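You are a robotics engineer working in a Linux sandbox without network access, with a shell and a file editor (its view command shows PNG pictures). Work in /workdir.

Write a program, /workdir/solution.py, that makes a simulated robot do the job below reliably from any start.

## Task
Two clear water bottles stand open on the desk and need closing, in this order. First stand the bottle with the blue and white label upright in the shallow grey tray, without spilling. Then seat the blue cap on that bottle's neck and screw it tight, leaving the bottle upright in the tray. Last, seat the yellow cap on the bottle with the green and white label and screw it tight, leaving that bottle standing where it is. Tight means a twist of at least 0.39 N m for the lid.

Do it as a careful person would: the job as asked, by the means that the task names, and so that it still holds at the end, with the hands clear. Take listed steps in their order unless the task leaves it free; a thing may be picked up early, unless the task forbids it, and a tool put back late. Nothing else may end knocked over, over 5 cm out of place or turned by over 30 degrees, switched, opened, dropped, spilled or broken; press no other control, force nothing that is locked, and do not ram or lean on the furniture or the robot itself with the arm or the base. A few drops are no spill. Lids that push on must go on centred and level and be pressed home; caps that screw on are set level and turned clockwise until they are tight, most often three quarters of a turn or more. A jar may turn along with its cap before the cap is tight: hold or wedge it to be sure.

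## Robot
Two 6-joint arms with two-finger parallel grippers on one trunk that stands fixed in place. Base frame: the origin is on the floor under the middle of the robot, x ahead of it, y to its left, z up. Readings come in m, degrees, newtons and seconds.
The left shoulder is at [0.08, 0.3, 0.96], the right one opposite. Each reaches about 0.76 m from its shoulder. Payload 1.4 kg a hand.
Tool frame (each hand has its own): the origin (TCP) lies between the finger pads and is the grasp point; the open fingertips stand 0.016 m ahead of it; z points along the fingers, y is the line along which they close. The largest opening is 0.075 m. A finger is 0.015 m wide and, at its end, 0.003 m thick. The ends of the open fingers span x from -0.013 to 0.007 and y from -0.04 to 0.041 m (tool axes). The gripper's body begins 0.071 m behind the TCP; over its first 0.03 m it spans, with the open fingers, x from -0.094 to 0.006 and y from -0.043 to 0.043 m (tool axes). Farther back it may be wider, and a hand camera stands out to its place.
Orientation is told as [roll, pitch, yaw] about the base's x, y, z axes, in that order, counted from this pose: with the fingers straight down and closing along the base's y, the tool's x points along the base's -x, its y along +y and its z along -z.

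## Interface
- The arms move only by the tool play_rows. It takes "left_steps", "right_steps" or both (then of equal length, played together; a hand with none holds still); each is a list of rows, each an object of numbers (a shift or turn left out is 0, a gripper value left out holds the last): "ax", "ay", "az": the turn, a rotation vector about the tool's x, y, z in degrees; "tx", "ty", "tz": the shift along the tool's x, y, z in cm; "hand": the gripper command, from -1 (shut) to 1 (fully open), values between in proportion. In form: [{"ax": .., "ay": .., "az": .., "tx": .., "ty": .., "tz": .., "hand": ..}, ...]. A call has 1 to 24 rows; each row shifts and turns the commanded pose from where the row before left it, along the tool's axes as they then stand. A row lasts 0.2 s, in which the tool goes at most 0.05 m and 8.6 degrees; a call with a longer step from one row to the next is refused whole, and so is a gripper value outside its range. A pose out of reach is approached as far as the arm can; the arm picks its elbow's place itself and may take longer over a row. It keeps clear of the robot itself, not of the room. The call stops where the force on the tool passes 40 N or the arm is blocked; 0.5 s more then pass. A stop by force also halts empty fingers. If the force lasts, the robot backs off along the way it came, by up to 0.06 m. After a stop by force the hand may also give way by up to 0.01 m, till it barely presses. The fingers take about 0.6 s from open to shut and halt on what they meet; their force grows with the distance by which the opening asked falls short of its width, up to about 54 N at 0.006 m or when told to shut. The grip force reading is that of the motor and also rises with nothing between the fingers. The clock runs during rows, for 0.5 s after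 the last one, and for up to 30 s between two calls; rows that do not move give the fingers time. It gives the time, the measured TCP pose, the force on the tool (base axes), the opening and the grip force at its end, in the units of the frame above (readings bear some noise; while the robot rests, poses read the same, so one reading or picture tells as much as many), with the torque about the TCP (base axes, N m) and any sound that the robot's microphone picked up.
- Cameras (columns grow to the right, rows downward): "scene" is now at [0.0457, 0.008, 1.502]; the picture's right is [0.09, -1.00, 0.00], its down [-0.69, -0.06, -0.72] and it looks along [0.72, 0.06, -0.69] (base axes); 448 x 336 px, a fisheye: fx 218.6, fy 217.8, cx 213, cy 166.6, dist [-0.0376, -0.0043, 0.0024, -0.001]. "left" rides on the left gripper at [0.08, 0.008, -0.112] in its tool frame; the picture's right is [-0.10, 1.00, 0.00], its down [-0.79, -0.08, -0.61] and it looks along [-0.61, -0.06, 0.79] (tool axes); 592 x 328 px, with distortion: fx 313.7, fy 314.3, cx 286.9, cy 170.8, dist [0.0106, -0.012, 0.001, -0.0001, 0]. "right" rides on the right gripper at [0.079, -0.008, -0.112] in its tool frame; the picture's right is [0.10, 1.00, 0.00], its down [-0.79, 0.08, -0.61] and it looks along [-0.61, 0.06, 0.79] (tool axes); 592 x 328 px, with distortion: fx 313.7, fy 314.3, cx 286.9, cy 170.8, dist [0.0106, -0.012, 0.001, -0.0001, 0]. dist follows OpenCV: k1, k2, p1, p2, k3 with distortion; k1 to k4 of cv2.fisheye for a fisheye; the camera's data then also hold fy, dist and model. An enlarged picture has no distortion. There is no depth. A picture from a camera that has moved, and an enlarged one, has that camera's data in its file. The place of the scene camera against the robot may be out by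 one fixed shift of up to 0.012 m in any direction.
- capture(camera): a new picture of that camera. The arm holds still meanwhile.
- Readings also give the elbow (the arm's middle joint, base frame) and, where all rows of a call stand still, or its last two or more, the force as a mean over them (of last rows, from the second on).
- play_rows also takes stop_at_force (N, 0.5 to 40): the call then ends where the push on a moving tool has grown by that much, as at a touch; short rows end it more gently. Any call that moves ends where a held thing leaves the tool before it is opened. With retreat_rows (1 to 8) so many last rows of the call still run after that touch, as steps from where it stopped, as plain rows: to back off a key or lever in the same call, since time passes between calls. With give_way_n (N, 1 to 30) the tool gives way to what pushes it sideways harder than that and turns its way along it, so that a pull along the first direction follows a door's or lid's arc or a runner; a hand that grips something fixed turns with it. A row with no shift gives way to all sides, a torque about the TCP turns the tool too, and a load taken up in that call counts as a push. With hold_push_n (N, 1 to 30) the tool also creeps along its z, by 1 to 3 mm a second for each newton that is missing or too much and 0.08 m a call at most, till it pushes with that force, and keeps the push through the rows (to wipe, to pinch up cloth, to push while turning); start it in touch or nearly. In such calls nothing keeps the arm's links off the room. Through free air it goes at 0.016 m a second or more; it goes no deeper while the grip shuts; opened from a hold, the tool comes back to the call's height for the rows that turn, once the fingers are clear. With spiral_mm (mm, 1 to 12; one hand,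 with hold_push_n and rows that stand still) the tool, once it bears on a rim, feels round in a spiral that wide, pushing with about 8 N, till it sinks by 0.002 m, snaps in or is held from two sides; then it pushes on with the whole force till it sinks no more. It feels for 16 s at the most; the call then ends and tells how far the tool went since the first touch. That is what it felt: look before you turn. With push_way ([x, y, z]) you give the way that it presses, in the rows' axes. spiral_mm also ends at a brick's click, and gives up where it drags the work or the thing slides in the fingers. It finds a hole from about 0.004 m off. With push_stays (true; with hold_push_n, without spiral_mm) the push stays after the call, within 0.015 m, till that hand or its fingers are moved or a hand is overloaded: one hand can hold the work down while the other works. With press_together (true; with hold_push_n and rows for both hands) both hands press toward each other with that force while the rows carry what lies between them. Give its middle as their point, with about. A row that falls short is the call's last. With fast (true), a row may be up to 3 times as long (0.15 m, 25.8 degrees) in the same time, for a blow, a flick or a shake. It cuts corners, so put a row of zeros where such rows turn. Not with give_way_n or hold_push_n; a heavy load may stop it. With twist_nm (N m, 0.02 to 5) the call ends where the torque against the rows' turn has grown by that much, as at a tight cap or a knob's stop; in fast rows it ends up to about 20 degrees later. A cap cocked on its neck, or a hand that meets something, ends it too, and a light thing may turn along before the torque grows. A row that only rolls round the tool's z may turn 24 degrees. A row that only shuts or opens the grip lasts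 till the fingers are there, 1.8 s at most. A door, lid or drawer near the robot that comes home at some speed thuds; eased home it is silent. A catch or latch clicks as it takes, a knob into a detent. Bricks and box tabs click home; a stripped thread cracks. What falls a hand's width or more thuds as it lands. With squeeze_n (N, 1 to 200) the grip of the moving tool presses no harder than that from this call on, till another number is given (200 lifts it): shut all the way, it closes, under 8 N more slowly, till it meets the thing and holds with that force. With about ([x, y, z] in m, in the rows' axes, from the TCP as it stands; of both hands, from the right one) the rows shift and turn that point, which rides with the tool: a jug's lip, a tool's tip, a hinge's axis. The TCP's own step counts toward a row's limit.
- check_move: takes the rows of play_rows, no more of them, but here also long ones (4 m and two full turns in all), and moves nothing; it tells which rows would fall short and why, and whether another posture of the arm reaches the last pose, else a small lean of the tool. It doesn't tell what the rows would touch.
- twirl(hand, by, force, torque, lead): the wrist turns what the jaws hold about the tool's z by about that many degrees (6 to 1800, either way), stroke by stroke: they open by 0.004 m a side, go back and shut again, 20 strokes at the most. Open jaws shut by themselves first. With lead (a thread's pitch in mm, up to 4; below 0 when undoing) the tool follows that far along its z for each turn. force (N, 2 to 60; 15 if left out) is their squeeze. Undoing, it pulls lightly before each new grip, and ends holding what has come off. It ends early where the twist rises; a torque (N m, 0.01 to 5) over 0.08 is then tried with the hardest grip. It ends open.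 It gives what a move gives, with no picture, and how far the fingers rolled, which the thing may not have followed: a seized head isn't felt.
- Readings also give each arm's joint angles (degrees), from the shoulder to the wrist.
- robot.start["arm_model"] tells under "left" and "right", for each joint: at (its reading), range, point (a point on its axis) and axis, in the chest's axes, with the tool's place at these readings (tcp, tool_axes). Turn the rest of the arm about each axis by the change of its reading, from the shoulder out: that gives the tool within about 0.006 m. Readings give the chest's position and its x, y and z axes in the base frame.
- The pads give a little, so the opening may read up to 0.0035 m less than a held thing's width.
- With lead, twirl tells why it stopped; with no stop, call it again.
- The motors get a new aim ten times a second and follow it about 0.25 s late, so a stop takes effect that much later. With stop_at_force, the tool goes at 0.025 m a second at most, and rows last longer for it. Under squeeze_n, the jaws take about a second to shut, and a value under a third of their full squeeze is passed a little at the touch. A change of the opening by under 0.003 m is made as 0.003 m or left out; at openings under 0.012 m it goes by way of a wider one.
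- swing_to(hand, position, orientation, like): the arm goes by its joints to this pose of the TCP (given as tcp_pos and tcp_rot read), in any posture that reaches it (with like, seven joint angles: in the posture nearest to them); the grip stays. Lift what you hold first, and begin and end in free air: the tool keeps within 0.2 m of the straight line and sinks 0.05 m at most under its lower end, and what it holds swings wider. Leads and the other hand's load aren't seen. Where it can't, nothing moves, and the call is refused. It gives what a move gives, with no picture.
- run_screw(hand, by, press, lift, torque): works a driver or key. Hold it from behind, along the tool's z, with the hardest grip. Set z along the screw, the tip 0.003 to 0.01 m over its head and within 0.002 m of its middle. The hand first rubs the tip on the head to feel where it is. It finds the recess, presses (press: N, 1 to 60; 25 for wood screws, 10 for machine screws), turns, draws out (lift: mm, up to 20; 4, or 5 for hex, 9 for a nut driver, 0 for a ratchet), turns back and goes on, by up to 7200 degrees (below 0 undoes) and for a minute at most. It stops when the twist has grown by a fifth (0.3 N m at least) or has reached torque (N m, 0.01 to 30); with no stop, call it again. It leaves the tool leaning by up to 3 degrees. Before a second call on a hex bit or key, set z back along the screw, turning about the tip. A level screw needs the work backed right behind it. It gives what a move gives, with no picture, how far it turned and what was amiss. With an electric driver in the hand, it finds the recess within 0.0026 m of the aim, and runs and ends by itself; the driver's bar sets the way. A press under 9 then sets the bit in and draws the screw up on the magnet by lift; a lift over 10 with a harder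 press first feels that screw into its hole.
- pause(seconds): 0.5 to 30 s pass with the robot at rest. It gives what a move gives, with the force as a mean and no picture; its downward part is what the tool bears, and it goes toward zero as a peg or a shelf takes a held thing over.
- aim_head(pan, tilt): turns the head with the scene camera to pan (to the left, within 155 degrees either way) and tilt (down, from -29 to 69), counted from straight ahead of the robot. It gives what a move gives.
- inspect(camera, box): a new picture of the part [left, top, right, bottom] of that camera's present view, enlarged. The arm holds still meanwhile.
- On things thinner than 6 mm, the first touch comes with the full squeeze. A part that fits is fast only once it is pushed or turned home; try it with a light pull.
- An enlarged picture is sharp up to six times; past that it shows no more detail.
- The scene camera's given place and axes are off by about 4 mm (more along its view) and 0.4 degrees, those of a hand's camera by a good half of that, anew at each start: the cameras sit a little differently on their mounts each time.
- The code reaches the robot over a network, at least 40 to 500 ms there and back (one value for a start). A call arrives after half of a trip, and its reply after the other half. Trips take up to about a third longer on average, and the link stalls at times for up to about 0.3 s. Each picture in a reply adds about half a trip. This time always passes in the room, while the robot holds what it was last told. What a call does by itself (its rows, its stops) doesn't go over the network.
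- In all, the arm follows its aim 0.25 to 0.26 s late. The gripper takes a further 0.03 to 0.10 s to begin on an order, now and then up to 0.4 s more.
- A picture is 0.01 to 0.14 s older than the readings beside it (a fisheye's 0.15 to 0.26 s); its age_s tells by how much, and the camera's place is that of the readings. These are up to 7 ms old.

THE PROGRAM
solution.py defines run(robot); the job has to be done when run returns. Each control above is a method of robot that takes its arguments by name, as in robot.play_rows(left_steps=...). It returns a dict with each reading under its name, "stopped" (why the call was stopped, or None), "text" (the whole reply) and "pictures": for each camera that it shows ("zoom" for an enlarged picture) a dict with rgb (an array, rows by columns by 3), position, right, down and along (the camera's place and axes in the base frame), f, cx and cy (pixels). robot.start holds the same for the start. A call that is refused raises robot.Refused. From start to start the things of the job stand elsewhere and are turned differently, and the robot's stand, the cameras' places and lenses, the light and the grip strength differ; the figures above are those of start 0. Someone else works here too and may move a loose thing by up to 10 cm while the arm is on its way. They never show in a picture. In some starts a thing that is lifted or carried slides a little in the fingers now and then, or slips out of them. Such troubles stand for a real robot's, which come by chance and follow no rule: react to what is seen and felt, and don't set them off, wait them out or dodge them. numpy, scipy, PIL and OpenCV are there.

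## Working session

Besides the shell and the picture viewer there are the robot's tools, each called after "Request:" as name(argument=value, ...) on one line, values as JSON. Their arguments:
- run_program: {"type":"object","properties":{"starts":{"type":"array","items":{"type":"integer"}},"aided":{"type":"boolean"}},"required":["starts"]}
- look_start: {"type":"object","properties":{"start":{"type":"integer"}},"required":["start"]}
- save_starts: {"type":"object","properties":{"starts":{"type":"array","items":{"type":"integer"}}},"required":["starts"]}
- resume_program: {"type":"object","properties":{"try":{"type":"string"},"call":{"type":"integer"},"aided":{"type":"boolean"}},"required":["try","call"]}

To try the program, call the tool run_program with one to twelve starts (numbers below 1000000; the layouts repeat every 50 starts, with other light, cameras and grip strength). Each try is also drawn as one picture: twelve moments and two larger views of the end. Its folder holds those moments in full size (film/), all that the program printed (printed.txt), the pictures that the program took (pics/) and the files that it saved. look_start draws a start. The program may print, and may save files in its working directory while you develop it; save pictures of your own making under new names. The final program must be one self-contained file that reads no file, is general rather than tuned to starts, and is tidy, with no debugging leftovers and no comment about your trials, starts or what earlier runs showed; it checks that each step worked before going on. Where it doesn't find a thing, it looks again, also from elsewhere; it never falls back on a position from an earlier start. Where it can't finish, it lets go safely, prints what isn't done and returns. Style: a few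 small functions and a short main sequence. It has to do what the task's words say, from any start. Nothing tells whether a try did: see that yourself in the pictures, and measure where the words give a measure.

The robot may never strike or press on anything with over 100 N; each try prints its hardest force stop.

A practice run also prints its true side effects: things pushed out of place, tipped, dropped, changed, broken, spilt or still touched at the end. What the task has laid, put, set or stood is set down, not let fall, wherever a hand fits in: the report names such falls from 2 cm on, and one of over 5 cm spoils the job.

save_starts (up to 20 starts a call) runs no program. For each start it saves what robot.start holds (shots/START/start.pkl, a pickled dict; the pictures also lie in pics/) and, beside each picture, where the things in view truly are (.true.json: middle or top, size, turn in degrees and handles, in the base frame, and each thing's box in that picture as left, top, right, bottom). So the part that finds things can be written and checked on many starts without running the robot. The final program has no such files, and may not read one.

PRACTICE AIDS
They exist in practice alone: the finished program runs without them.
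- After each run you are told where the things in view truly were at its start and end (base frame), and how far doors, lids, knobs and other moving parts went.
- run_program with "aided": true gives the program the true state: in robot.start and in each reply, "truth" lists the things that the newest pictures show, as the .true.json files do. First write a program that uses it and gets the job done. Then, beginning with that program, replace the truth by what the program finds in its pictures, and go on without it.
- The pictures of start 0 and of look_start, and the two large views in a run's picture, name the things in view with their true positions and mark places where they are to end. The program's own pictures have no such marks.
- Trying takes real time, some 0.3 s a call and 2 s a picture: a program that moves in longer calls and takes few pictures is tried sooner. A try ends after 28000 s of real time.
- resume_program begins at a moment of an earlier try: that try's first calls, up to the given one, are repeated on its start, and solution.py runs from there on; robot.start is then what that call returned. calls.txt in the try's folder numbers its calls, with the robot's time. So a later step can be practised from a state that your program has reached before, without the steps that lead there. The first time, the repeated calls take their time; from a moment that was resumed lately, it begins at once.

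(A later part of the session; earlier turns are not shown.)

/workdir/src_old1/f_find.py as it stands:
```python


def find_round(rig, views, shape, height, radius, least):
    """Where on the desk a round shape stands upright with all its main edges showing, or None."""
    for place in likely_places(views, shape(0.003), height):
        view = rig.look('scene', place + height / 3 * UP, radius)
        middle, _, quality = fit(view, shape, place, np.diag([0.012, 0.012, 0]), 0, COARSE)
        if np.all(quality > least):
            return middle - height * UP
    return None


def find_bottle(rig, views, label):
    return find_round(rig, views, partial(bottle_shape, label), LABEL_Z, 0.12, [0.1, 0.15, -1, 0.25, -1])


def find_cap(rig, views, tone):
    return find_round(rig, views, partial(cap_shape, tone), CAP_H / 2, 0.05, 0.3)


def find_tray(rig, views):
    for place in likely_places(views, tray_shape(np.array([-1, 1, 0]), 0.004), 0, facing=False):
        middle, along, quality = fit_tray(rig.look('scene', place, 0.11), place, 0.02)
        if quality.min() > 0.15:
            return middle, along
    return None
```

```bash
cd /workdir && ls && wc -l src/*.py dev/*.py && cat src/a_geom.py src/b_arm.py
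```

```text
dev
lay.py
m.png
m1.png
mk.sh
pics
runs
shots
solution.py
src
src_old1
start0
    67 src/a_geom.py
   131 src/b_arm.py
   143 src/c_see.py
   132 src/d_move.py
    56 src/e_rig.py
    69 src/f_find.py
   124 src/g_bottle.py
    44 src/h_cap.py
   112 src/i_close.py
    52 dev/base.py
    15 dev/camx.py
    18 dev/chk_cam.py
    31 dev/e1.py
    16 dev/e2.py
    16 dev/e3.py
    18 dev/e4.py
    14 dev/e5.py
    16 dev/e6.py
     9 dev/embed.py
    48 dev/hooks.py
    40 dev/kin.py
    10 dev/layouts.py
    10 dev/mont.py
    14 dev/p1.py
    13 dev/p2.py
    20 dev/p3.py
     7 dev/s1.py
    27 dev/s2.py
    14 dev/s3.py
    14 dev/s4.py
     7 dev/s5.py
    19 dev/s6.py
    20 dev/s7.py
     3 dev/s8.py
    14 dev/show.py
     6 dev/state.py
    54 dev/survey.py
     8 dev/t1.py
    11 dev/t2.py
    13 dev/t3.py
    76 dev/util.py
    25 dev/v0.py
    10 dev/v1.py
     6 dev/v10.py
     6 dev/v11.py
    17 dev/v12.py
    10 dev/v13.py
     7 dev/v14.py
     7 dev/v15.py
    11 dev/v16.py
    46 dev/v2.py
    18 dev/v3.py
    22 dev/v4.py
    11 dev/v5.py
    26 dev/v6.py
    12 dev/v7.py
    15 dev/v8.py
    25 dev/v9.py
  1805 total
"""Stands the blue bottle in the tray, then screws the caps onto the blue and the green bottle.

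One hand steadies a bottle while the other, leaning outwards for reach, turns the cap about the
neck in short strokes. The scene camera finds the things; the hand cameras guide the last stretch.
"""
from functools import partial

import cv2
import numpy as np
from scipy.ndimage import map_coordinates
from scipy.spatial.transform import Rotation

UP = np.array([0.0, 0.0, 1.0])
FINGERS_DOWN = np.diag([-1.0, 1.0, -1.0])

# Sizes of the things (m); heights on a bottle count from its foot.
DESK = 0.76
BOTTLE_R, BOTTLE_H = 0.032, 0.213
LABEL_Z, LABEL_H = 0.0895, 0.0475
RING_Z, RING_H, RING_R, RING_TOP_R = 0.2015, 0.0037, 0.015, 0.0137
CAP_R, CAP_EDGE, CAP_H = 0.0152, 0.0008, 0.0124
TRAY_L, TRAY_W, TRAY_H, TRAY_FLOOR = 0.15, 0.08, 0.012, 0.003
CAP_OF = {'blue': 'blue', 'green': 'yellow'}  # by the colour of the label


class Trouble(Exception):
    """A step did not work out."""


# ---------------------------------------------------------------- geometry

def turn(vector):
    return Rotation.from_rotvec(vector).as_matrix()


def turn_of(matrix):
    return Rotation.from_matrix(matrix).as_rotvec()


def unit(v):
    return v / np.linalg.norm(v, axis=-1, keepdims=True)


def tool_axes(heading, lean):
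    """Axes of a hand whose fingers lean from straight down towards a heading (degrees)."""
    return Rotation.from_euler('ZY', [heading, -lean], degrees=True).as_matrix() @ FINGERS_DOWN


def level(heading):
    return np.array([np.cos(np.radians(heading)), np.sin(np.radians(heading)), 0.0])


def between(a, b, step=0.02, angle=5.0):
    """Poses along the straight way from pose a to pose b, without a."""
    spin = turn_of(b[1] @ a[1].T)
    n = int(max(np.linalg.norm(b[0] - a[0]) / step, np.degrees(np.linalg.norm(spin)) / angle)) + 1
    return [(a[0] + (b[0] - a[0]) * k / n, turn(spin * k / n) @ a[1]) for k in range(1, n + 1)]


def swung(pose, centre, degrees):
    """The pose turned about the upright line through centre."""
    spin = turn(np.radians(degrees) * UP)
    return centre + spin @ (pose[0] - centre), spin @ pose[1]


def shifted(pose, shift):
    return pose[0] + shift, pose[1]


# ---------------------------------------------------------------- arm model

BASE = {'left': np.array([0.06, 0.3, 0.96]), 'right': np.array([0.06, -0.3, 0.96])}
OTHER = {'left': 'right', 'right': 'left'}
SHOULDER, UPPER, FORE, FORE_BEND, WRIST, HAND, CRANK = 0.02, 0.264, 0.2523, 13.76, 0.0737, 0.167, 0.043
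LOWEST = np.array([-100.0, -80.0, FORE_BEND, -88.0, -88.0, -118.0])
HIGHEST = np.array([100.0, 118.0, 165.0, 88.0, 88.0, 118.0])
# Balls (x, y, z, radius in the tool frame) that cover the hand with its camera, and one shut finger.
HAND_BALLS = np.array([(-0.043, 0, z, 0.036) for z in (-0.167, -0.135, -0.105)]
                      + [(x, y, -0.084, 0.021) for x in (-0.076, -0.044, -0.012) for y in (-0.025, 0.025)]
                      + [(-0.088, 0, -0.115, 0.024), (0.012, 0, -0.12, 0.012), (0.045, 0, -0.12, 0.012),
                         (0.087, 0, -0.12, 0.02)])
FINGER_BALLS = np.array([(x, 0.025, -0.068, 0.017) for x in (-0.068, -0.04, -0.01)]
                        + [(-0.045, 0.012, -0.044, 0.016), (-0.014, 0.014, -0.042, 0.016),
                           (-0.015, 0.006, -0.018, 0.013), (-0.002, 0.002, 0.006, 0.008)])
WIDE, NARROW = 0.075, 0.046  # openings for a bottle and for a cap
SAFE_GAP = 0.025


def joints_for(side, poses):
    """Joint angles (heading, shoulder, elbow, wrist pitch, wrist yaw, roll) per pose; a straight elbow out of reach."""
    p, axes = np.array([a for a, _ in poses]), np.array([a for _, a in poses])
    wrist = p - HAND * axes[:, :, 2] - CRANK * axes[:, :, 0] - BASE[side]
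    heading = np.arctan2(wrist[:, 1], wrist[:, 0])
    local = turn(-heading[:, None] * UP) @ axes
    pitch = np.arctan2(local[:, 0, 2], local[:, 2, 2]) % (2 * np.pi)
    yaw = np.arcsin(np.clip(local[:, 1, 2], -1, 1))
    rest = Rotation.from_euler('YX', np.c_[pitch, -yaw]).inv().as_matrix() @ local
    out = np.hypot(wrist[:, 0], wrist[:, 1]) - SHOULDER - WRIST * np.sin(pitch)
    high = wrist[:, 2] - WRIST * np.cos(pitch)
    cosine = (out ** 2 + high ** 2 - UPPER ** 2 - FORE ** 2) / (2 * UPPER * FORE)
    bend = np.arccos(np.clip(cosine, -1, 1))
    shoulder = np.arctan2(out, high) - np.arctan2(FORE * np.sin(bend), UPPER + FORE * np.cos(bend))
    elbow = bend + np.radians(FORE_BEND)
    roll = np.arctan2(rest[:, 1, 0], rest[:, 0, 0])
    return np.degrees(np.c_[heading, shoulder, elbow, pitch - shoulder - elbow, yaw, roll])


def skeleton(side, joints):
    """Per row of joint angles: the points from shoulder to hand root, the wrist motor, and the tool's pose."""
    heading, shoulder, elbow, pitch, yaw, roll = np.radians(np.atleast_2d(joints)).T
    out = np.c_[np.cos(heading), np.sin(heading), 0 * heading]

    def link(angle):
        return np.sin(angle)[:, None] * out + np.cos(angle)[:, None] * UP

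    total = shoulder + elbow + pitch
    links = [BASE[side] + SHOULDER * out, UPPER * link(shoulder),
             FORE * link(shoulder + elbow - np.radians(FORE_BEND)), WRIST * link(total)]
    points = np.cumsum(links, axis=0)
    axes = Rotation.from_euler('ZYX', np.c_[heading, total, -yaw]).as_matrix() @ turn(roll[:, None] * UP)
    motor = points[3] + 0.06 * link(total - np.pi / 2)
    return points, motor, points[3] + HAND * axes[:, :, 2] + CRANK * axes[:, :, 0], axes


def poses_of(side, joints):
    return list(zip(*skeleton(side, joints)[2:]))


def arm_balls(side, joints, opening):
    """Balls (x, y, z, radius) that cover the arm, per row of joint angles."""
    points, motor, p, axes = skeleton(side, joints)
    links = [points[i] + t * (points[i + 1] - points[i]) for i in (0, 1) for t in (0.2, 0.4, 0.6, 0.8, 1)]
    finger = FINGER_BALLS + [0, opening / 2, 0, 0]
    shape = np.vstack([HAND_BALLS, finger, finger * [1, -1, 1, 1]])
    hand = p[:, None] + shape[:, :3] @ axes.transpose(0, 2, 1)
    centres = np.concatenate([np.stack(links + [motor], axis=1), hand], axis=1)
    radii = np.r_[np.full(len(links) + 1, 0.045), shape[:, 3]]
    return np.dstack([centres, np.broadcast_to(radii, centres.shape[:2])])


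def bottle_balls(foot):
    shape = [(z, 0.034) for z in np.arange(0.02, 0.15, 0.025)] + [(0.175, 0.024), (0.2, 0.02)]
    return np.array([[*(foot + z * UP), r] for z, r in shape])


def gap(balls, obstacles):
    """Least distance between each row's balls and the obstacle balls."""
    d = np.linalg.norm(balls[:, :, None, :3] - obstacles[:, :3], axis=-1)
    return (d - balls[:, :, None, 3] - obstacles[:, 3]).min(axis=(1, 2))


def slack(joints):
    """Degrees left to the nearest joint limit, per row; those of the stretched elbow count for less."""
    return np.minimum((joints - LOWEST) / [1, 1, 3.5, 1, 1, 1], HIGHEST - joints).min(axis=1)


def room(side, joints, opening, obstacles):
    """Clearance of the arm per row of joint angles; -1 where it is out of reach or too near the desk."""
    balls = arm_balls(side, joints, opening)
    bulky = balls[:, balls[0, :, 3] > 0.015]
    above_desk = (bulky[:, :, 2] - bulky[:, :, 3]).min(axis=1) > DESK + 0.015
    return np.where((slack(joints) > 1) & above_desk, gap(balls, obstacles), -1)



def bearing(side, point):
    return np.degrees(np.arctan2(*(point - BASE[side])[1::-1]))


def merit(side, poses, opening, obstacles):
    """How good a run of poses is: its clearance up to a comfortable one, less for nearness to joint limits."""
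    joints = joints_for(side, poses)
    return min(room(side, joints, opening, obstacles).min(), 0.04) - 0.002 * max(0.0, 12 - slack(joints).min())


def joint_line(corners):
    rows = [np.linspace(a, b, int(np.max(np.abs(b - a) * [1.5, 1.5, 1.2, 1, 1, 1]) / 4.5) + 2)[1:]
            for a, b in zip(corners, corners[1:])]
    return np.vstack(rows)


def route(side, start, goal, opening, obstacles):
    """Joint angles from start to goal: directly, or by lifting the arm at either end."""
    ends = room(side, np.array([start, goal]), opening, obstacles)
    lifts = [np.array([0, -a, b, 0, 0, 0]) for a, b in ((0, 0), (15, 0), (30, 0), (20, 20), (40, 20), (0, -20))]
    best = None
    for first in lifts:
        for last in lifts:
            way = joint_line([start, start + first, goal + last, goal])
            wanted = np.minimum(SAFE_GAP, np.minimum(ends[0] + np.abs(way - start).max(axis=1) * 0.001,
                                                     ends[1] + np.abs(way - goal).max(axis=1) * 0.001))
            lack = max(0.0, (wanted - room(side, way, opening, obstacles)).max())
            cost = len(way) + 5000 * lack
            if best is None or cost < best[0]:
                best = cost, lack, way
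    if best[1] > 0.015:
        raise Trouble(f'the {side} arm has no clear way')
    return best[2]
```

```bash
cd /workdir && cat src/c_see.py src/d_move.py
```

```text
# ---------------------------------------------------------------- seeing

COARSE, FINE = (0.003, 0.0015, 0.0008), (0.002, 0.001, 0.0004)


def camera_pose(picture):
    axes = np.array([picture[k] for k in ('right', 'down', 'along')], float).T
    return np.array(picture['position'], float), Rotation.from_matrix(axes).as_matrix()


class View:
    """An undistorted picture with its camera, as maps of how blue, yellow, green, white or dark grey it is."""

    def __init__(self, picture):
        self.position, self.axes = camera_pose(picture)
        self.f, self.centre = picture['f'], np.array([picture['cx'], picture['cy']])
        r, g, b = cv2.split(cv2.GaussianBlur(picture['rgb'].astype(np.float32), (0, 0), 0.7))
        total = r + g + b + 80
        self.maps = {'blue': 5 * np.maximum(b - r, 0) / total,
                     'yellow': 5.5 * np.maximum(np.minimum(r, g) - b, 0) / total,
                     'green': 10 * np.maximum(g - np.maximum(r, b), 0) / total,
                     'white': 1.5 * np.log(np.minimum(np.minimum(r, g), b) + 30),
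                     'grey': 8 * (b - r) / total - np.log(r + 30)}

    def pixels(self, points):
        p = (points - self.position) @ self.axes
        return self.centre + self.f * p[..., :2] / np.maximum(p[..., 2:], 1e-3)

    def sample(self, tone, points):
        return map_coordinates(self.maps[tone], np.moveaxis(self.pixels(points), -1, 0)[::-1], order=1, cval=np.nan)

    def facing(self, places, ups):
        """For each place, axes (rows) that point towards the camera, sideways and up."""
        side = unit(np.cross(ups, self.position - places))
        return np.stack([np.cross(side, ups), side, np.broadcast_to(ups, side.shape)], axis=1)

    def match(self, shape, places, axes):
        """Per place and edge of the shape: how well the picture shows that edge there (-1 to 1)."""
        edges = [self.sample(tone, places[:, None] + a @ axes) - self.sample(tone, places[:, None] + b @ axes)
                 for tone, a, b in shape]
        return np.column_stack([np.tanh(np.nan_to_num(edge)).mean(axis=1) for edge in edges])

    def box(self, place, depth, across):
        """Half edges of a box that is so deep along the line of sight to a place, and so wide across it."""
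        along = unit(place - self.position)
        side = unit(np.cross(along, UP))
        return np.array([depth * along, across * side, across * np.cross(along, side)])


# A shape is a list of edges (tone, points just inside, points just outside), `reach` off the true edge.
# Round shapes are told in the axes that face the camera.

def arc(radius, height, first=-65, last=65, count=12):
    a = np.radians(np.linspace(first, last, count))
    return np.c_[radius * np.cos(a), radius * np.sin(a), np.full(count, height)]


def flanks(radius, low, high):
    return np.vstack([arc(radius, z, -84, 84, 2) for z in np.linspace(low, high, 4)])


def cap_shape(tone, reach):
    top, side, r = CAP_H / 2, CAP_H / 2 - 0.003, CAP_R - CAP_EDGE
    return [(tone, arc(r - reach, reach - top), arc(r + reach, -reach - top)),
            (tone, arc(r - reach, top - reach, 120, 240), arc(r + reach, top + reach, 120, 240)),
            (tone, flanks(CAP_R - reach, -side, side), flanks(CAP_R + reach, -side, side))]


def ring_shape(tone, reach):
    inward, top = min(reach, RING_H / 2), RING_H / 2
    return [(tone, arc(RING_R - inward / 2, inward - top), arc(RING_R + reach / 2, -reach - top)),
            (tone, arc(RING_TOP_R + inward / 2, top - inward), arc(RING_TOP_R - reach / 2, top + reach)),
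            (tone, flanks(RING_R - inward, -top / 2, top / 2), flanks(RING_R + reach, -top / 2, top / 2))]


def label_shape(tone, reach):
    low, high = -LABEL_H / 2, LABEL_H / 2
    return [(tone, arc(BOTTLE_R, low + reach), arc(BOTTLE_R, low - reach)),
            ('white', arc(BOTTLE_R, high - reach), arc(BOTTLE_R, high + reach)),
            ('white', flanks(BOTTLE_R - reach, 0, high - 0.003), flanks(BOTTLE_R + reach, 0, high - 0.003))]


def bottle_shape(label, reach):
    """The label, which is its middle, and the ring below the neck."""
    rise = (RING_Z - LABEL_Z) * UP
    ring = ring_shape(CAP_OF[label], reach)
    return label_shape(label, reach) + [(tone, a + rise, b + rise) for tone, a, b in (ring[0], ring[2])]


def tray_shape(towards, reach):
    """The tray's outline: the foot of the walls that face the camera, and the top of the others."""
    edges = []
    for out, along in (([1, 0, 0], [0, 1, 0]), ([0, 1, 0], [1, 0, 0])):
        half = np.array([TRAY_L, TRAY_W, 0]) / 2
        for way in np.array([out, np.negative(out)]):
            line = way * half + np.linspace(-0.8, 0.8, 12)[:, None] * half * along
            line[:, 2] = 0 if towards @ way > 0 else TRAY_H
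            edges.append(('grey', line - reach * way, line + reach * way))
    return edges


# Per kind of round thing: its shape, the radius that a picture of it takes in, and how finely it is fitted.
KINDS = {'cap': (cap_shape, 0.022, FINE), 'ring': (ring_shape, 0.022, FINE),
         'label': (label_shape, 0.06, COARSE), 'bottle': (bottle_shape, 0.12, COARSE)}


def evolve(score, size, reaches, count=120):
    """The point of the cube ±1 that scores best, by differential evolution with ever finer edges."""
    rng = np.random.default_rng(0)
    crowd = rng.uniform(-1, 1, (6000, size))
    crowd = crowd[np.argsort(-score(crowd, reaches[0]))[:count]]
    for reach, rounds in zip(reaches, (8, 15, 60)):
        scores = score(crowd, reach)
        for _ in range(rounds):
            lead = crowd[rng.choice(np.argsort(-scores)[:count // 6], count)]
            a, b = crowd[rng.integers(count, size=(2, count))]
            young = np.clip(crowd + rng.uniform(0.3, 0.9, (count, 1)) * (lead - crowd + a - b), -1, 1)
            trial = score(young, reach)
            crowd[trial > scores] = young[trial > scores]
            scores = np.maximum(trial, scores)
    return crowd[np.argmax(scores)]


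def fit(view, shape, place, box, tilt, reaches):
    """Middle, axis and edge qualities of a round shape within a box round a place, tilted by up to `tilt`."""
    def poses(x):
        places = place + x[:, :3] @ box
        return places, view.facing(places, unit(UP + np.radians(tilt) * x[:, 3:] @ np.eye(3)[:2]))

    best = poses(evolve(lambda x, reach: view.match(shape(reach), *poses(x)).mean(axis=1), 5, reaches)[None])
    return best[0][0], best[1][0, 2], view.match(shape(reaches[-1]), *best)[0]


def fit_tray(view, place, spread):
    """Middle, lengthwise direction and edge qualities of the tray near a place."""
    def poses(x):
        return place + x * [spread, spread, 0], turn(-0.6 * x[:, 2:] * UP)

    shape = partial(tray_shape, view.position - place)
    best = poses(evolve(lambda x, reach: view.match(shape(reach), *poses(x)).mean(axis=1), 3, COARSE)[None])
    return best[0][0], best[1][0, 0], view.match(shape(COARSE[-1]), *best)[0]


# ---------------------------------------------------------------- moving

PARK = np.array([12.0, -25.0, 110.0, 55.0, 0.0, 0.0])  # for the left arm; the right one mirrors it
STIFFNESS = np.array([80, 80, 100, 10, 10, 10]) / np.degrees(1) ** 2  # N m per square degree
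FRICTION = np.array([0.15, 0.6, 0.4, 0.4, 0.3, 0.25])  # degrees by which each joint trails


def row(start, end):
    step = np.r_[100 * (end[0] - start[0]) @ start[1], np.degrees(turn_of(start[1].T @ end[1]))]
    return dict(zip(('tx', 'ty', 'tz', 'ax', 'ay', 'az'), step.tolist()))


class Arm:
    """One arm. Its command runs ahead of its aim by what friction and load take from the soft joints,
    and its camera tells how far the hand truly is from where it is read."""

    def __init__(self, rig, side):
        self.rig, self.side = rig, side
        self.command, self.target = self.reading, self.joints
        self.weight = 0.0  # borne by the hand (N); below zero it presses down
        self.sense, self.trim = np.zeros(6), np.zeros(6)  # per joint: the way it last moved, its learnt lag
        self.offset, self.skew = np.zeros(3), np.eye(3)

    def read(self, name):
        return self.rig.reply[f'{self.side}_{name}']

    @property
    def reading(self):
        axes = Rotation.from_euler('xyz', self.read('tcp_rot'), degrees=True).as_matrix() @ FINGERS_DOWN
        return np.array(self.read('tcp_pos')), axes

    @property
    def joints(self):
        return joints_for(self.side, [self.reading])[0]

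    @property
    def pose(self):
        return self.corrected(self.reading)

    @property
    def aim(self):
        return self.corrected(poses_of(self.side, self.target)[0])

    def corrected(self, pose):
        return pose[0] + self.offset, pose[1] @ self.skew

    def joints_at(self, poses):
        return joints_for(self.side, [(p - self.offset, axes @ self.skew.T) for p, axes in poses])

    def send(self, rows, **options):
        self.rig.reply = self.rig.robot.play_rows(**{f'{self.side}_steps': rows}, **options)
        return self.rig.reply['stopped']

    def lead(self, joints, weight):
        """Makes these joint angles the target, and gives those that have to be commanded for it."""
        self.sense = np.clip(self.sense + (joints - self.target) / 0.2, -1, 1)
        self.target, self.weight = joints, weight
        heights = skeleton(self.side, joints + np.vstack([np.zeros(6), np.eye(6)]))[2][:, 2]
        sag = weight * (heights[1:] - heights[0]) / STIFFNESS
        return joints + self.trim + sag + self.sense * FRICTION * (1 + abs(weight) / 12)

    def play(self, joints, weight=None, **options):
        """Moves through rows of joint angles while the load changes to `weight`; says if the twist ended it."""
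        weights = np.linspace(self.weight, self.weight if weight is None else weight, len(joints) + 1)[1:]
        way = poses_of(self.side, [self.lead(*pair) for pair in zip(joints, weights)])
        way = [pose for a, b in zip([self.command] + way, way) for pose in between(a, b, 0.04, 8)]
        for first in range(0, len(way), 24):
            part = way[first:first + 24]
            stopped = self.send([row(a, b) for a, b in zip([self.command] + part, part)], **options)
            if stopped:
                self.command, self.target, self.weight = self.reading, self.joints, 0.0
                if 'torque grew' in stopped:
                    return True
                raise Trouble(f'the {self.side} arm was {stopped.split(";")[0]}')
            self.command = part[-1]
        return False

    def go(self, pose, step=0.015):
        self.play(self.joints_at(between(self.aim, pose, step)))

    def shift(self, shift, step=0.015):
        self.go(shifted(self.aim, shift), step)

    def bear(self, weight):
        self.play([self.target] * 5, weight)

    def reach(self, pose, tolerance=0.001):
        """Goes to a pose nearby and trims the joints until the hand is on it."""
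        self.go(pose)
        for _ in range(4):
            miss = self.target - self.joints
            log('    reach', mm(self.aim[0] - self.pose[0]), miss.round(1), 'trim', self.trim.round(1))
            if np.linalg.norm(self.aim[0] - self.pose[0]) < tolerance and np.abs(miss).max() < 700 * tolerance:
                return
            self.sense = np.clip(self.sense + miss / 0.5, -1, 1)
            self.trim = np.clip(self.trim + 0.6 * miss, -2, 2)
            self.play([self.target])

    def travel(self, goal):
        """Goes to the goal joint angles by a short way that keeps clear of the bottles and the other arm."""
        self.trim = np.zeros(6)
        self.play(route(self.side, self.target, goal, self.read('gripper_width'), self.rig.obstacles(self.side)))

    def park(self, joints=PARK):
        goal = joints * ([1, 1, 1, 1, 1, 1] if self.side == 'left' else [-1, 1, 1, 1, -1, -1])
        if np.abs(goal - self.target).max() > 1:
            self.travel(goal)
        self.offset, self.skew = np.zeros(3), np.eye(3)

    def grip(self, opening, **options):
        """Sets the fingers to an opening (m) and gives the width they reach."""
        self.send([{'hand': float(np.clip(2 * opening / WIDE - 1, -1, 1))}], **options)
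        return self.read('gripper_width')

    def see(self, kind, tone, place, depth, across, tilt=4):
        """The middle and axis of a thing that should be near a place, as the hand's camera shows them."""
        shape, radius, reaches = KINDS[kind]
        view = self.rig.look(self.side, place, radius + across)
        middle, up, quality = fit(view, partial(shape, tone), place, view.box(place, depth, across), tilt, reaches)
        log(f'  see {kind} [{LAST["spy"].n}]', mm(middle - place), np.degrees(up[:2]).round(1), quality.round(2), 'tool', mm((middle - self.pose[0]) @ self.pose[1]), 'off', mm(self.offset), np.degrees(turn_of(self.skew)).round(1))
        if quality.mean() < 0.2:
            raise Trouble(f'the {tone} {kind} is not where it was')
        return middle, up

    def align(self, kind, tone, place, depth, across, trust):
        """Corrects the hand's pose until a thing shows at its place and, as far as its axis is trusted, upright."""
        middle, up = self.see(kind, tone, place, depth, across, 8)
        (p, axes), righting = self.pose, turn(trust * np.cross(up, UP))
        self.skew = self.skew @ axes.T @ righting @ axes
        self.offset = self.offset + place - p - righting @ (middle - p)
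```

```bash
cd /workdir && cat src/e_rig.py src/f_find.py src/g_bottle.py
```

```text
# ---------------------------------------------------------------- the robot and what it knows of the desk

TILES = [(0.5, y, DESK + 0.04) for y in (-0.3, 0.0, 0.3)]


class Rig:
    """The robot with its arms and cameras, and where the bottles were last seen."""

    def __init__(self, robot):
        self.robot, self.reply = robot, robot.start
        self.arms = {side: Arm(self, side) for side in BASE}
        self.lenses = dict(robot.start['pictures'])
        self.mounts = {}
        for side, arm in self.arms.items():
            (p, axes), (position, camera) = arm.reading, camera_pose(self.lenses[side])
            self.mounts[side] = (position - p) @ axes, axes.T @ camera
        self.feet = {}

    def unfold(self):
        """Lifts both arms straight up, parks them and turns the head to the desk."""
        for arm in self.arms.values():
            arm.play(joint_line([arm.target, arm.target + [0, -35, 0, 0, 0, 0]]))
            arm.park()
        self.reply = self.robot.aim_head(pan=0, tilt=52)
        self.reply = self.robot.pause(seconds=1.5)
        self.lenses['scene'] = self.robot.capture(camera='scene')['pictures']['scene']

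    def bottles(self, but=None):
        return [bottle_balls(foot) for label, foot in self.feet.items() if label != but]

    def obstacles(self, side, but=None):
        other = self.arms[OTHER[side]]
        return np.vstack(self.bottles(but) + [arm_balls(other.side, other.joints, other.read('gripper_width'))[0]])

    def zoom(self, camera, pixel, half):
        size = np.array(self.lenses[camera]['rgb'].shape[1::-1])
        half = np.clip(half, 28, size.min() / 2)
        middle = np.clip(pixel + [self.lenses[camera]['cx'], self.lenses[camera]['cy']], half, size - half)
        box = np.r_[middle - half, middle + half].astype(int).tolist()
        return View(self.robot.inspect(camera=camera, box=box)['pictures']['zoom'])

    def look(self, camera, place, radius):
        """An enlarged picture of all that lies within a radius of a place."""
        f = self.lenses[camera]['f']
        if camera == 'scene':
            position, axes = camera_pose(self.lenses[camera])
            ray = (place - position) @ axes
            distance = np.linalg.norm(ray)
            return self.zoom(camera, f * np.arccos(ray[2] / distance) * unit(ray[:2]), f * radius / distance)
        (p, tool), (read_p, read_tool) = self.arms[camera].pose, self.arms[camera].reading
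        ray = ((place - p) @ tool - self.mounts[camera][0]) @ self.mounts[camera][1]
        view = self.zoom(camera, f * ray[:2] / max(ray[2], 0.01), f * radius / np.linalg.norm(ray))
        view.position, view.axes = p + tool @ read_tool.T @ (view.position - read_p), tool @ read_tool.T @ view.axes
        return view


# ---------------------------------------------------------------- finding things

def likely_places(views, shape, height, facing=True, count=3):
    """The few places, at a height over the desk, where the shape fits best."""
    grid = np.stack(np.meshgrid(np.arange(0.26, 0.78, 0.003), np.arange(-0.5, 0.5, 0.003), DESK + height), -1)
    grid = grid.reshape(-1, 3)
    scores = np.zeros(len(grid))
    for view in views:
        shown = np.all(np.abs(view.pixels(grid) / view.maps['blue'].shape[::-1] - 0.5) < 0.5, axis=1)
        edges = view.match(shape, grid[shown], view.facing(grid[shown], UP) if facing else np.eye(3))
        scores[shown] = np.maximum(scores[shown], edges.mean(axis=1) + edges.min(axis=1))
    places = []
    for _ in range(count):
        places.append(grid[np.argmax(scores)])
        scores[np.linalg.norm(grid - places[-1], axis=1) < 0.03] = 0
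    return places


def find_bottle(label, rig, camera, views):
    """The foot and the axis of a bottle, or None."""
    for place in likely_places(views, bottle_shape(label, 0.003), LABEL_Z):
        view = rig.look(camera, place + 0.03 * UP, 0.12)
        middle, up, quality = fit(view, partial(bottle_shape, label), place, np.diag([0.02, 0.02, 0]), 12, COARSE)
        log('  find', label, mm(middle), np.degrees(up[:2]).round(1), quality.round(2))
        if np.all(quality > [0.1, 0.15, -1, 0.25, -1]):
            return middle - LABEL_Z * UP, up
    return None


def find_cap(tone, rig, camera, views):
    """The middle of a cap that lies on the desk, or None."""
    for place in likely_places(views, cap_shape(tone, 0.003), CAP_H / 2):
        view = rig.look(camera, place, 0.05)
        middle, _, quality = fit(view, partial(cap_shape, tone), place, np.diag([0.012, 0.012, 0]), 0, COARSE)
        log('  find cap', tone, mm(middle), quality.round(2))
        if quality.min() > 0.3:
            return middle
    return None


def find_tray(rig, camera, views):
    """The middle of the tray and its lengthwise direction, or None."""
    for place in likely_places(views, tray_shape(np.array([-1, 1, 0]), 0.004), 0, facing=False):
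        middle, along, quality = fit_tray(rig.look(camera, place, 0.11), place, 0.02)
        log('  find tray', mm(middle), along.round(3), quality.round(2))
        if np.sort(quality)[1] > 0.3:
            return middle, along
    return None


def overview(rig):
    return [rig.look('scene', np.array(place), 0.24) for place in TILES]


def search(rig, views, name, finder):
    found = finder(rig, 'scene', views)
    if found is None:
        raise Trouble(f'the {name} is not to be seen')
    return found


def survey(rig):
    """Pictures of the desk; notes where the bottles stand."""
    views = overview(rig)
    for label in CAP_OF:
        rig.feet[label], _ = search(rig, views, f'{label} bottle', partial(find_bottle, label))
    return views


# ---------------------------------------------------------------- handling a bottle

HOLDS = [(75, 0.1), (80, 0.11), (85, 0.12), (90, 0.13)]  # lean of the hand and height of its grip
STANDOFF, CARRY_HEIGHT, BOTTLE_WEIGHT = 0.1, 0.024, 4.7


def hold_pose(foot, heading, hold, back=0.0):
    return foot + hold[1] * UP - back * level(heading), tool_axes(heading, hold[0])


def hold_options(side, foot, hold, obstacles):
    """Merit and heading of the ways in which a hand can come to a bottle; the less awkward the better."""
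    ahead = bearing(side, foot)
    return [(merit(side, [hold_pose(foot, ahead + off, hold, back) for back in np.linspace(0, STANDOFF, 4)], WIDE,
                   obstacles) - 1e-4 * (abs(off) + 2 * (hold[0] - HOLDS[0][0])), ahead + off)
            for off in range(-70, 71, 5)]


def grip_bottle(arm, label, heading, hold):
    """Brings the open hand round a bottle, guided by its camera, and closes it."""
    foot = arm.rig.feet[label]
    arm.grip(WIDE)
    arm.travel(joints_for(arm.side, [hold_pose(foot, heading, hold, STANDOFF)])[0])
    for kind, doubt, trust, back in (('bottle', 0.035, 1, 0.045), ('label', 0.012, 0, 0)):
        arm.align(kind, label, foot + LABEL_Z * UP, doubt, doubt, trust)
        arm.reach(hold_pose(foot, heading, hold, back), 0.0015)
    if abs(arm.grip(0, squeeze_n=30) - 2 * BOTTLE_R) > 0.006:
        raise Trouble(f'the {arm.side} hand missed the {label} bottle')


def release_bottle(arm):
    """Opens the hand and draws it back, if it is down at a bottle."""
    if arm.aim[1][2, 2] > -0.5 and arm.aim[0][2] < DESK + BOTTLE_H:
        arm.grip(WIDE)
        arm.shift(-STANDOFF * unit(arm.aim[1][:, 2] * [1, 1, 0]))


def carrying(start, goal, headings, hold, bulge):
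    """Poses that carry a bottle from one foot place to another, on a way that bulges sideways."""
    side = np.cross(UP, unit(goal - start))
    return [hold_pose(start + t * (goal - start) + bulge * np.sin(np.pi * t) * side + CARRY_HEIGHT * UP,
                      headings[0] + t * (headings[1] - headings[0]), hold)
            for t in (1 - np.cos(np.linspace(0, np.pi, 22))) / 2]


def plan_carry(rig, goal):
    """The arm, its heading at the blue bottle, its hold, and its way to the goal, where the head must see it."""
    foot, plans = rig.feet['blue'], []
    sight = np.degrees(np.arctan2(goal[1], goal[0]))
    for side in BASE:
        obstacles = rig.obstacles(side, but='blue')
        for hold in HOLDS:
            take, first = max(hold_options(side, foot, hold, obstacles))
            put, last = max((score - 3e-4 * max(0, 75 - abs(heading - sight)), heading)
                            for score, heading in hold_options(side, goal, hold, obstacles))
            for bulge in (0, -0.06, 0.06, -0.12, 0.12):
                way = carrying(foot, goal, (first, last), hold, bulge)
                passing = min(np.linalg.norm((p - rig.feet['green'])[:2]) for p, _ in way) - 2 * BOTTLE_R
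                scores = [take, put, min(passing, merit(side, way, WIDE, obstacles)) - 0.05 * abs(bulge)]
                plans.append((min(scores) + 0.1 * sum(scores), side, first, hold, way))
    score, side, heading, hold, way = max(plans, key=lambda plan: plan[0])
    log('carry plan', round(score, 4), side, heading - bearing(side, foot), hold, mm(way[10][0] - (way[0][0] + way[-1][0]) / 2))
    if score < 0:
        raise Trouble('there is no room to carry the blue bottle')
    return rig.arms[side], heading, hold, way


def centre_over_tray(arm, hold, tray):
    """Moves the carried bottle until the head's camera shows it upright over the middle of the tray."""
    for _ in range(4):
        label = arm.pose[0] + (LABEL_Z - hold[1]) * UP
        view = arm.rig.look('scene', label - 0.02 * UP, 0.15)
        seen, _, edges = fit_tray(view, tray, 0.02)
        middle, up, quality = fit(view, partial(bottle_shape, 'blue'), label, np.diag([0.025, 0.025, 0]), 8, COARSE)
        log('  over: tray', mm(seen - tray), edges.round(2), 'bottle', mm(middle - label), np.degrees(up[:2]).round(1), quality.round(2)); peek2(arm.rig)
        if np.sort(edges)[2] < 0.3 or np.linalg.norm(seen - tray) > 0.012:
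            raise Trouble('the tray is not where it was')
        if quality[3:].mean() < 0.3:
            raise Trouble('the blue bottle is not in the hand as it was taken')
        miss = (tray - middle) * [1, 1, 0]
        if abs(miss[1]) < 0.002 and abs(miss[0]) < 0.008 and abs(up[1]) < 0.025 and abs(up[0]) < 0.05:
            return
        arm.reach((arm.pose[0] + miss, turn(np.cross(up * [0.5, 1, 1], UP)) @ arm.pose[1]), 0.0015)


def set_down(arm):
    arm.shift(-(CARRY_HEIGHT + 0.002) * UP, 0.003)
    arm.bear(-0.5)
    arm.grip(WIDE)
    arm.bear(0)


def stands_in(tray, along, foot, up):
    off = foot - tray
    return abs(off @ along) < TRAY_L / 2 - BOTTLE_R and abs(off @ np.cross(UP, along)) < 0.007 and up[2] > 0.996


def stand_in_tray(rig):
    views = survey(rig)
    tray, along = search(rig, views, 'tray', find_tray)
    arm, heading, hold, way = plan_carry(rig, tray)
    grip_bottle(arm, 'blue', heading, hold)
    arm.bear(BOTTLE_WEIGHT)
    arm.reach(way[0], 0.003); peek2(rig, True)
    arm.play(arm.joints_at(way))
    arm.reach(way[-1], 0.002)
    try:
        centre_over_tray(arm, hold, tray)
        rig.feet['blue'] = tray
    except Trouble:
        arm.play(arm.joints_at(way[::-1]))
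        raise
    finally:
        set_down(arm)
    peek2(rig, True)
    release_bottle(arm)
    arm.park()
    foot, up = search(rig, [rig.look('scene', tray + 0.1 * UP, 0.2)], 'blue bottle', partial(find_bottle, 'blue'))
    tray, along, edges = fit_tray(rig.look('scene', tray, 0.11), tray, 0.03)
    log('  placed', mm(foot - tray), np.degrees(up[:2]).round(1), along, edges.round(2)); peek2(rig)
    if not stands_in(tray, along, foot, up):
        raise Trouble('the blue bottle does not stand upright in the tray')
```

```bash
cd /workdir && cat src/h_cap.py src/i_close.py dev/hooks.py dev/s8.py mk.sh
```

```text
# ---------------------------------------------------------------- handling a cap

LEAN = 35  # of the hand that screws
ABOVE = 0.06


def cap_pose(centre, heading, lean, back=0.0):
    """The pose with the fingertips on the desk round a cap, drawn back along the fingers."""
    axes = tool_axes(heading, lean)
    return centre + 0.011 * (UP - np.sin(np.radians(lean)) * level(heading)) - back * axes[:, 2], axes


def plan_pick(arm, centre, leans):
    """Merit, heading and lean of the roomiest way to take a cap."""
    obstacles, ahead = arm.rig.obstacles(arm.side), bearing(arm.side, centre)
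    return max((merit(arm.side, [cap_pose(centre, ahead + off, lean, back) for back in (0, ABOVE / 2, ABOVE)],
                      NARROW, obstacles) - 1.5e-4 * abs(off), ahead + off, lean)
               for lean in leans for off in range(-120, 121, 5))


def check_cap_held(arm, tone):
    if abs(arm.read('gripper_width') - 2 * CAP_R) > 0.003:
        raise Trouble(f'the {tone} cap is not in the {arm.side} hand')


def take_cap(arm, tone, centre, heading, lean):
    """Picks a cap off the desk, guided by the hand's camera; gives its middle in the tool frame."""
    grasp, above = cap_pose(centre, heading, lean), cap_pose(centre, heading, lean, ABOVE)
    arm.grip(NARROW)
    arm.travel(joints_for(arm.side, [above])[0])
    arm.align('cap', tone, centre, 0.035, 0.035, 0.7)
    arm.reach(cap_pose(centre, heading, lean, 0.025), 0.002)
    arm.align('cap', tone, centre, 0.01, 0.01, 0.7)
    arm.reach(shifted(grasp, 0.007 * UP))
    arm.go(shifted(grasp, -0.003 * UP), 0.003)
    log('  touch', mm(arm.aim[0] - arm.pose[0]))
    middle, _ = arm.see('cap', tone, centre, 0.008, 0.008)
    held = (middle - arm.pose[0]) @ arm.pose[1]
    arm.grip(0, squeeze_n=200)
    arm.go(above)
    check_cap_held(arm, tone)
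    return held


# ---------------------------------------------------------------- closing a bottle

STROKE, TWIST = 50, 0.6  # degrees, N m
ON_RIM, SEATED = 0.018, 0.011  # height of the cap's middle over the ring's


def over_neck(ring, held, heading, rise):
    axes = tool_axes(heading, LEAN)
    return ring + rise * UP - axes @ held, axes


def plan_closing(driver, label, held):
    """The heading at which the driving hand begins its strokes, and the other hand's heading and hold."""
    rig, holder = driver.rig, OTHER[driver.side]
    foot, plans = rig.feet[label], []
    holds = sorted(((score, heading, hold) for hold in HOLDS
                    for score, heading in hold_options(holder, foot, hold, rig.obstacles(holder, but=label))))
    for score, heading, hold in holds[-30:]:
        holding = arm_balls(holder, joints_for(holder, [hold_pose(foot, heading, hold)]), WIDE)[0]
        for off in range(-50, 51, 10):
            start = bearing(driver.side, foot) + off + STROKE / 2
            poses = [over_neck(foot + RING_Z * UP, held, start - part * STROKE, rise)
                     for part in (0, 0.5, 1) for rise in (0, 0.05)]
            turning = merit(driver.side, poses, NARROW, np.vstack(rig.bottles(label) + [holding])) - 1e-4 * abs(off)
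            plans.append((min(score, turning) + 0.2 * (score + turning), start, heading, hold))
    log('close plan', round(max(plans)[0], 4), max(plans)[1] - bearing(driver.side, foot) - STROKE / 2, max(plans)[2] - bearing(holder, foot), max(plans)[3])
    if max(plans)[0] < 0:
        raise Trouble(f'there is no room to close the {label} bottle')
    return max(plans)[1:]


def line_up(arm, tone, ring, held, heading):
    """Brings the cap over the neck, guided by the hand's camera; gives its middle in the tool frame."""
    aside = shifted(over_neck(ring, held, heading, 0.05), 0.05 * level(heading + 90) - 0.03 * level(heading))
    arm.travel(arm.joints_at([aside])[0])
    check_cap_held(arm, tone)
    middle, _ = arm.see('cap', tone, arm.pose[0] + arm.pose[1] @ held, 0, 0.01)
    held = (middle - arm.pose[0]) @ arm.pose[1]
    for doubt, rise in ((0.03, 0.04), (0.012, 0.026)):
        arm.align('ring', tone, ring, doubt, doubt, 0.2)
        arm.reach(over_neck(ring, held, heading, rise), 0.002)
    return held


def seat(arm, tone, ring, held, heading):
    """Lowers the cap onto the neck; where it lands on the rim, it is slid along the line of sight until it drops."""
    for first, aside in ((-0.001, 0), (-0.006, 0), (-0.007, 0.002), (-0.007, -0.002)):
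        arm.align('ring', tone, ring, 0.008, 0.008, 0.2)
        start = ring + first * level(heading) + aside * level(heading + 90)
        arm.reach(over_neck(start, held, heading, ON_RIM + 0.004)); peek(arm.rig, 'lined', ring, [arm])
        for ahead in np.arange(0, 0.007 - first, 0.002):
            arm.go(over_neck(start + ahead * level(heading), held, heading, SEATED), 0.002)
            rise = (arm.pose[0] + arm.pose[1] @ held - ring)[2]
            log('   rise', mm(rise), mm(arm.aim[0] - arm.pose[0]))
            if rise < (ON_RIM + SEATED) / 2:
                return
        arm.reach(over_neck(ring, held, heading, 0.026), 0.002)
    raise Trouble(f'the {tone} cap does not go onto the neck')


def stroke(arm, centre, home):
    """Turns the cap clockwise about its middle, which ends at `home`; gives the angle and whether it came tight."""
    pose, before = arm.aim, arm.pose[1]
    way = [shifted(swung(pose, centre, -t * STROKE), t * (home - centre)) for t in np.linspace(0, 1, 14)[1:]]
    tight = arm.play(arm.joints_at(way), twist_nm=TWIST)
    return -np.degrees(turn_of(arm.pose[1] @ before.T)[2]), tight


def screw_tight(arm, tone, held, heading):
    """Turns the seated cap stroke by stroke until the twist stops two strokes running."""
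    arm.go(arm.pose)
    arm.shift(-0.005 * UP, 0.002); peek(arm.rig, 'seated', arm.pose[0], arm.rig.arms.values())
    centre = home = arm.pose[0] + arm.pose[1] @ held
    total, was_tight = 0, False
    for _ in range(12):
        angle, tight = stroke(arm, centre, home)
        total += angle
        log('  stroke', round(angle), tight, round(total), arm.read('gripper_width')); peek(arm.rig, 'turned', home, arm.rig.arms.values())
        check_cap_held(arm, tone)
        if tight and was_tight:
            return total
        was_tight = tight
        arm.grip(NARROW + 0.006)
        regrip = cap_pose(centre - 0.003 * UP, heading, LEAN)
        arm.play(arm.joints_at([swung(regrip, centre, -t * angle) for t in np.linspace(1, 0, 8)]))
        centre, _ = arm.see('cap', tone, centre, 0.012, 0.01)
        arm.reach(cap_pose(centre - 0.003 * UP, heading, LEAN), 0.0015)
        arm.grip(0)
    raise Trouble(f'the {tone} cap does not come tight')


def close_bottle(label, rig):
    tone, views = CAP_OF[label], survey(rig)
    centre = search(rig, views, f'{tone} cap', partial(find_cap, tone))
    driver, holder = [rig.arms[side] for side in (('left', 'right') if centre[1] > 0 else ('right', 'left'))]
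    score, heading, lean = plan_pick(driver, centre, [LEAN]); log('pick plan', round(score, 4), heading - bearing(driver.side, centre))
    if score < 0.005:
        raise Trouble('no room')
    held = take_cap(driver, tone, centre, heading, lean)
    start, heading, hold = plan_closing(driver, label, held)
    grip_bottle(holder, label, heading, hold)
    ring = rig.feet[label] + RING_Z * UP + (TRAY_FLOOR * UP if label == 'blue' else 0)
    held = line_up(driver, tone, ring, held, start)
    seat(driver, tone, ring, held, start)
    screw_tight(driver, tone, held, start)
    driver.grip(NARROW + 0.006)
    driver.shift(0.05 * UP)
    driver.park()
    release_bottle(holder)
    holder.park(); peek(rig, 'end', ring)


# ================= practice logging (not part of the program)
import pickle,sys,traceback
_log=open('log.txt','w'); LOG=[]; TAG=['']; LAST={}
np.set_printoptions(precision=4,suppress=True,linewidth=220)
def log(*a): print(*a,file=_log,flush=True)
def mm(v): return np.round(1000*np.asarray(v,float),1)
class Spy:
    def __init__(s,robot): s._r=robot; s.start=robot.start; s.Refused=robot.Refused; s.n=0; LAST['reply']=robot.start; LAST['spy']=s
    def __getattr__(s,name):
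        f=getattr(s._r,name)
        def call(**k):
            r=f(**k); s.n+=1; LAST['clock']=r.get('clock',LAST.get('clock'))
            if 'left_tcp_pos' in r: LAST['reply']=r
            if r.get('pictures'):
                fr=sys._getframe(1); names=[]
                while fr and len(names)<4: names.append(fr.f_code.co_name); fr=fr.f_back
                LAST['truth']=r.get('truth')
                for key,pic in r['pictures'].items():
                    LOG.append(dict(tag=TAG[0] or '/'.join(n for n in names[::-1] if n not in('look','<listcomp>','run','_run')),n=s.n,cam=k.get('camera'),pic=pic,truth=r.get('truth'),read={a:b for a,b in LAST['reply'].items() if a not in('pictures','truth','text')}))
            else:
                extra=[l for l in r.get('text','').split('\n') if not l.startswith(('clock','left_','right_','chest','head')) and 'joints allow' not in l]
                if extra: log(f'  [{s.n}]',name,' | '.join(extra)[:330])
            return r
        return call
def true(name,p):
    ts=[t for t in (LAST.get('truth') or []) if t['name']==name and 'centre' in t]
    return min(ts,key=lambda t:np.linalg.norm(np.array(t['centre'])-p)) if ts else dict(centre=[np.nan]*3,tilt=-1,yaw=0,foot_top_z=[0,0])
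def wrap(f):
    def g(robot):
        AIDED[0]=bool(robot.start.get('truth'))
        try: f(Spy(robot))
        except Exception: log(traceback.format_exc()); print('CRASH',traceback.format_exc()[-90:])
        finally: log('end clock',LAST.get('clock'),'calls',LAST['spy'].n); pickle.dump(LOG,open('log.pkl','wb'))
    return g

def peek(g,tag,place,arms=()):
    if not AIDED[0]: return
    TAG[0]='peek '+tag; g.look('scene',place,.06); TAG[0]=''
    b=true('water bottle',place); c=true('lid',place); bc=np.array(b['centre']); cc=np.array(c['centre'])
    log(f'  PEEK {tag} [{LAST["spy"].n}] bottle',mm(bc),'tilt',b['tilt'],'yaw',b['yaw'],b['foot_top_z'],'| cap-bottle',mm(cc-bc),'tilt',c['tilt'],'yaw',c['yaw'],*[f'| {a.side[0]} miss {mm(a.aim[0]-a.pose[0])} F {a.read("wrist_force")} M {a.read("moment")}' for a in arms])
def peek2(g,look=False):
    if not AIDED[0]: return
    if look: TAG[0]='peek'; g.look('scene',np.array([.48,-.08,.85]),.25); TAG[0]=''
    t=true('grey battery tray',np.zeros(3)); b=true('water bottle',np.array([.45,-.25,.86]))
    log('  PEEK bottle-tray',mm(np.array(b['centre'])-t['centre']),'tilt',b['tilt'],b['foot_top_z'],'tray',t['centre'],t['yaw'])
AIDED=[False]
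@wrap
def run(robot):
    g=Rig(robot); g.unfold(); stand_in_tray(g); close_bottle('blue',g); close_bottle('green',g)
#!/bin/bash
cd /workdir; cat src/[a-z]_*.py dev/hooks.py "$@" > solution.py; python3 -c "import ast;ast.parse(open('solution.py').read())"
```

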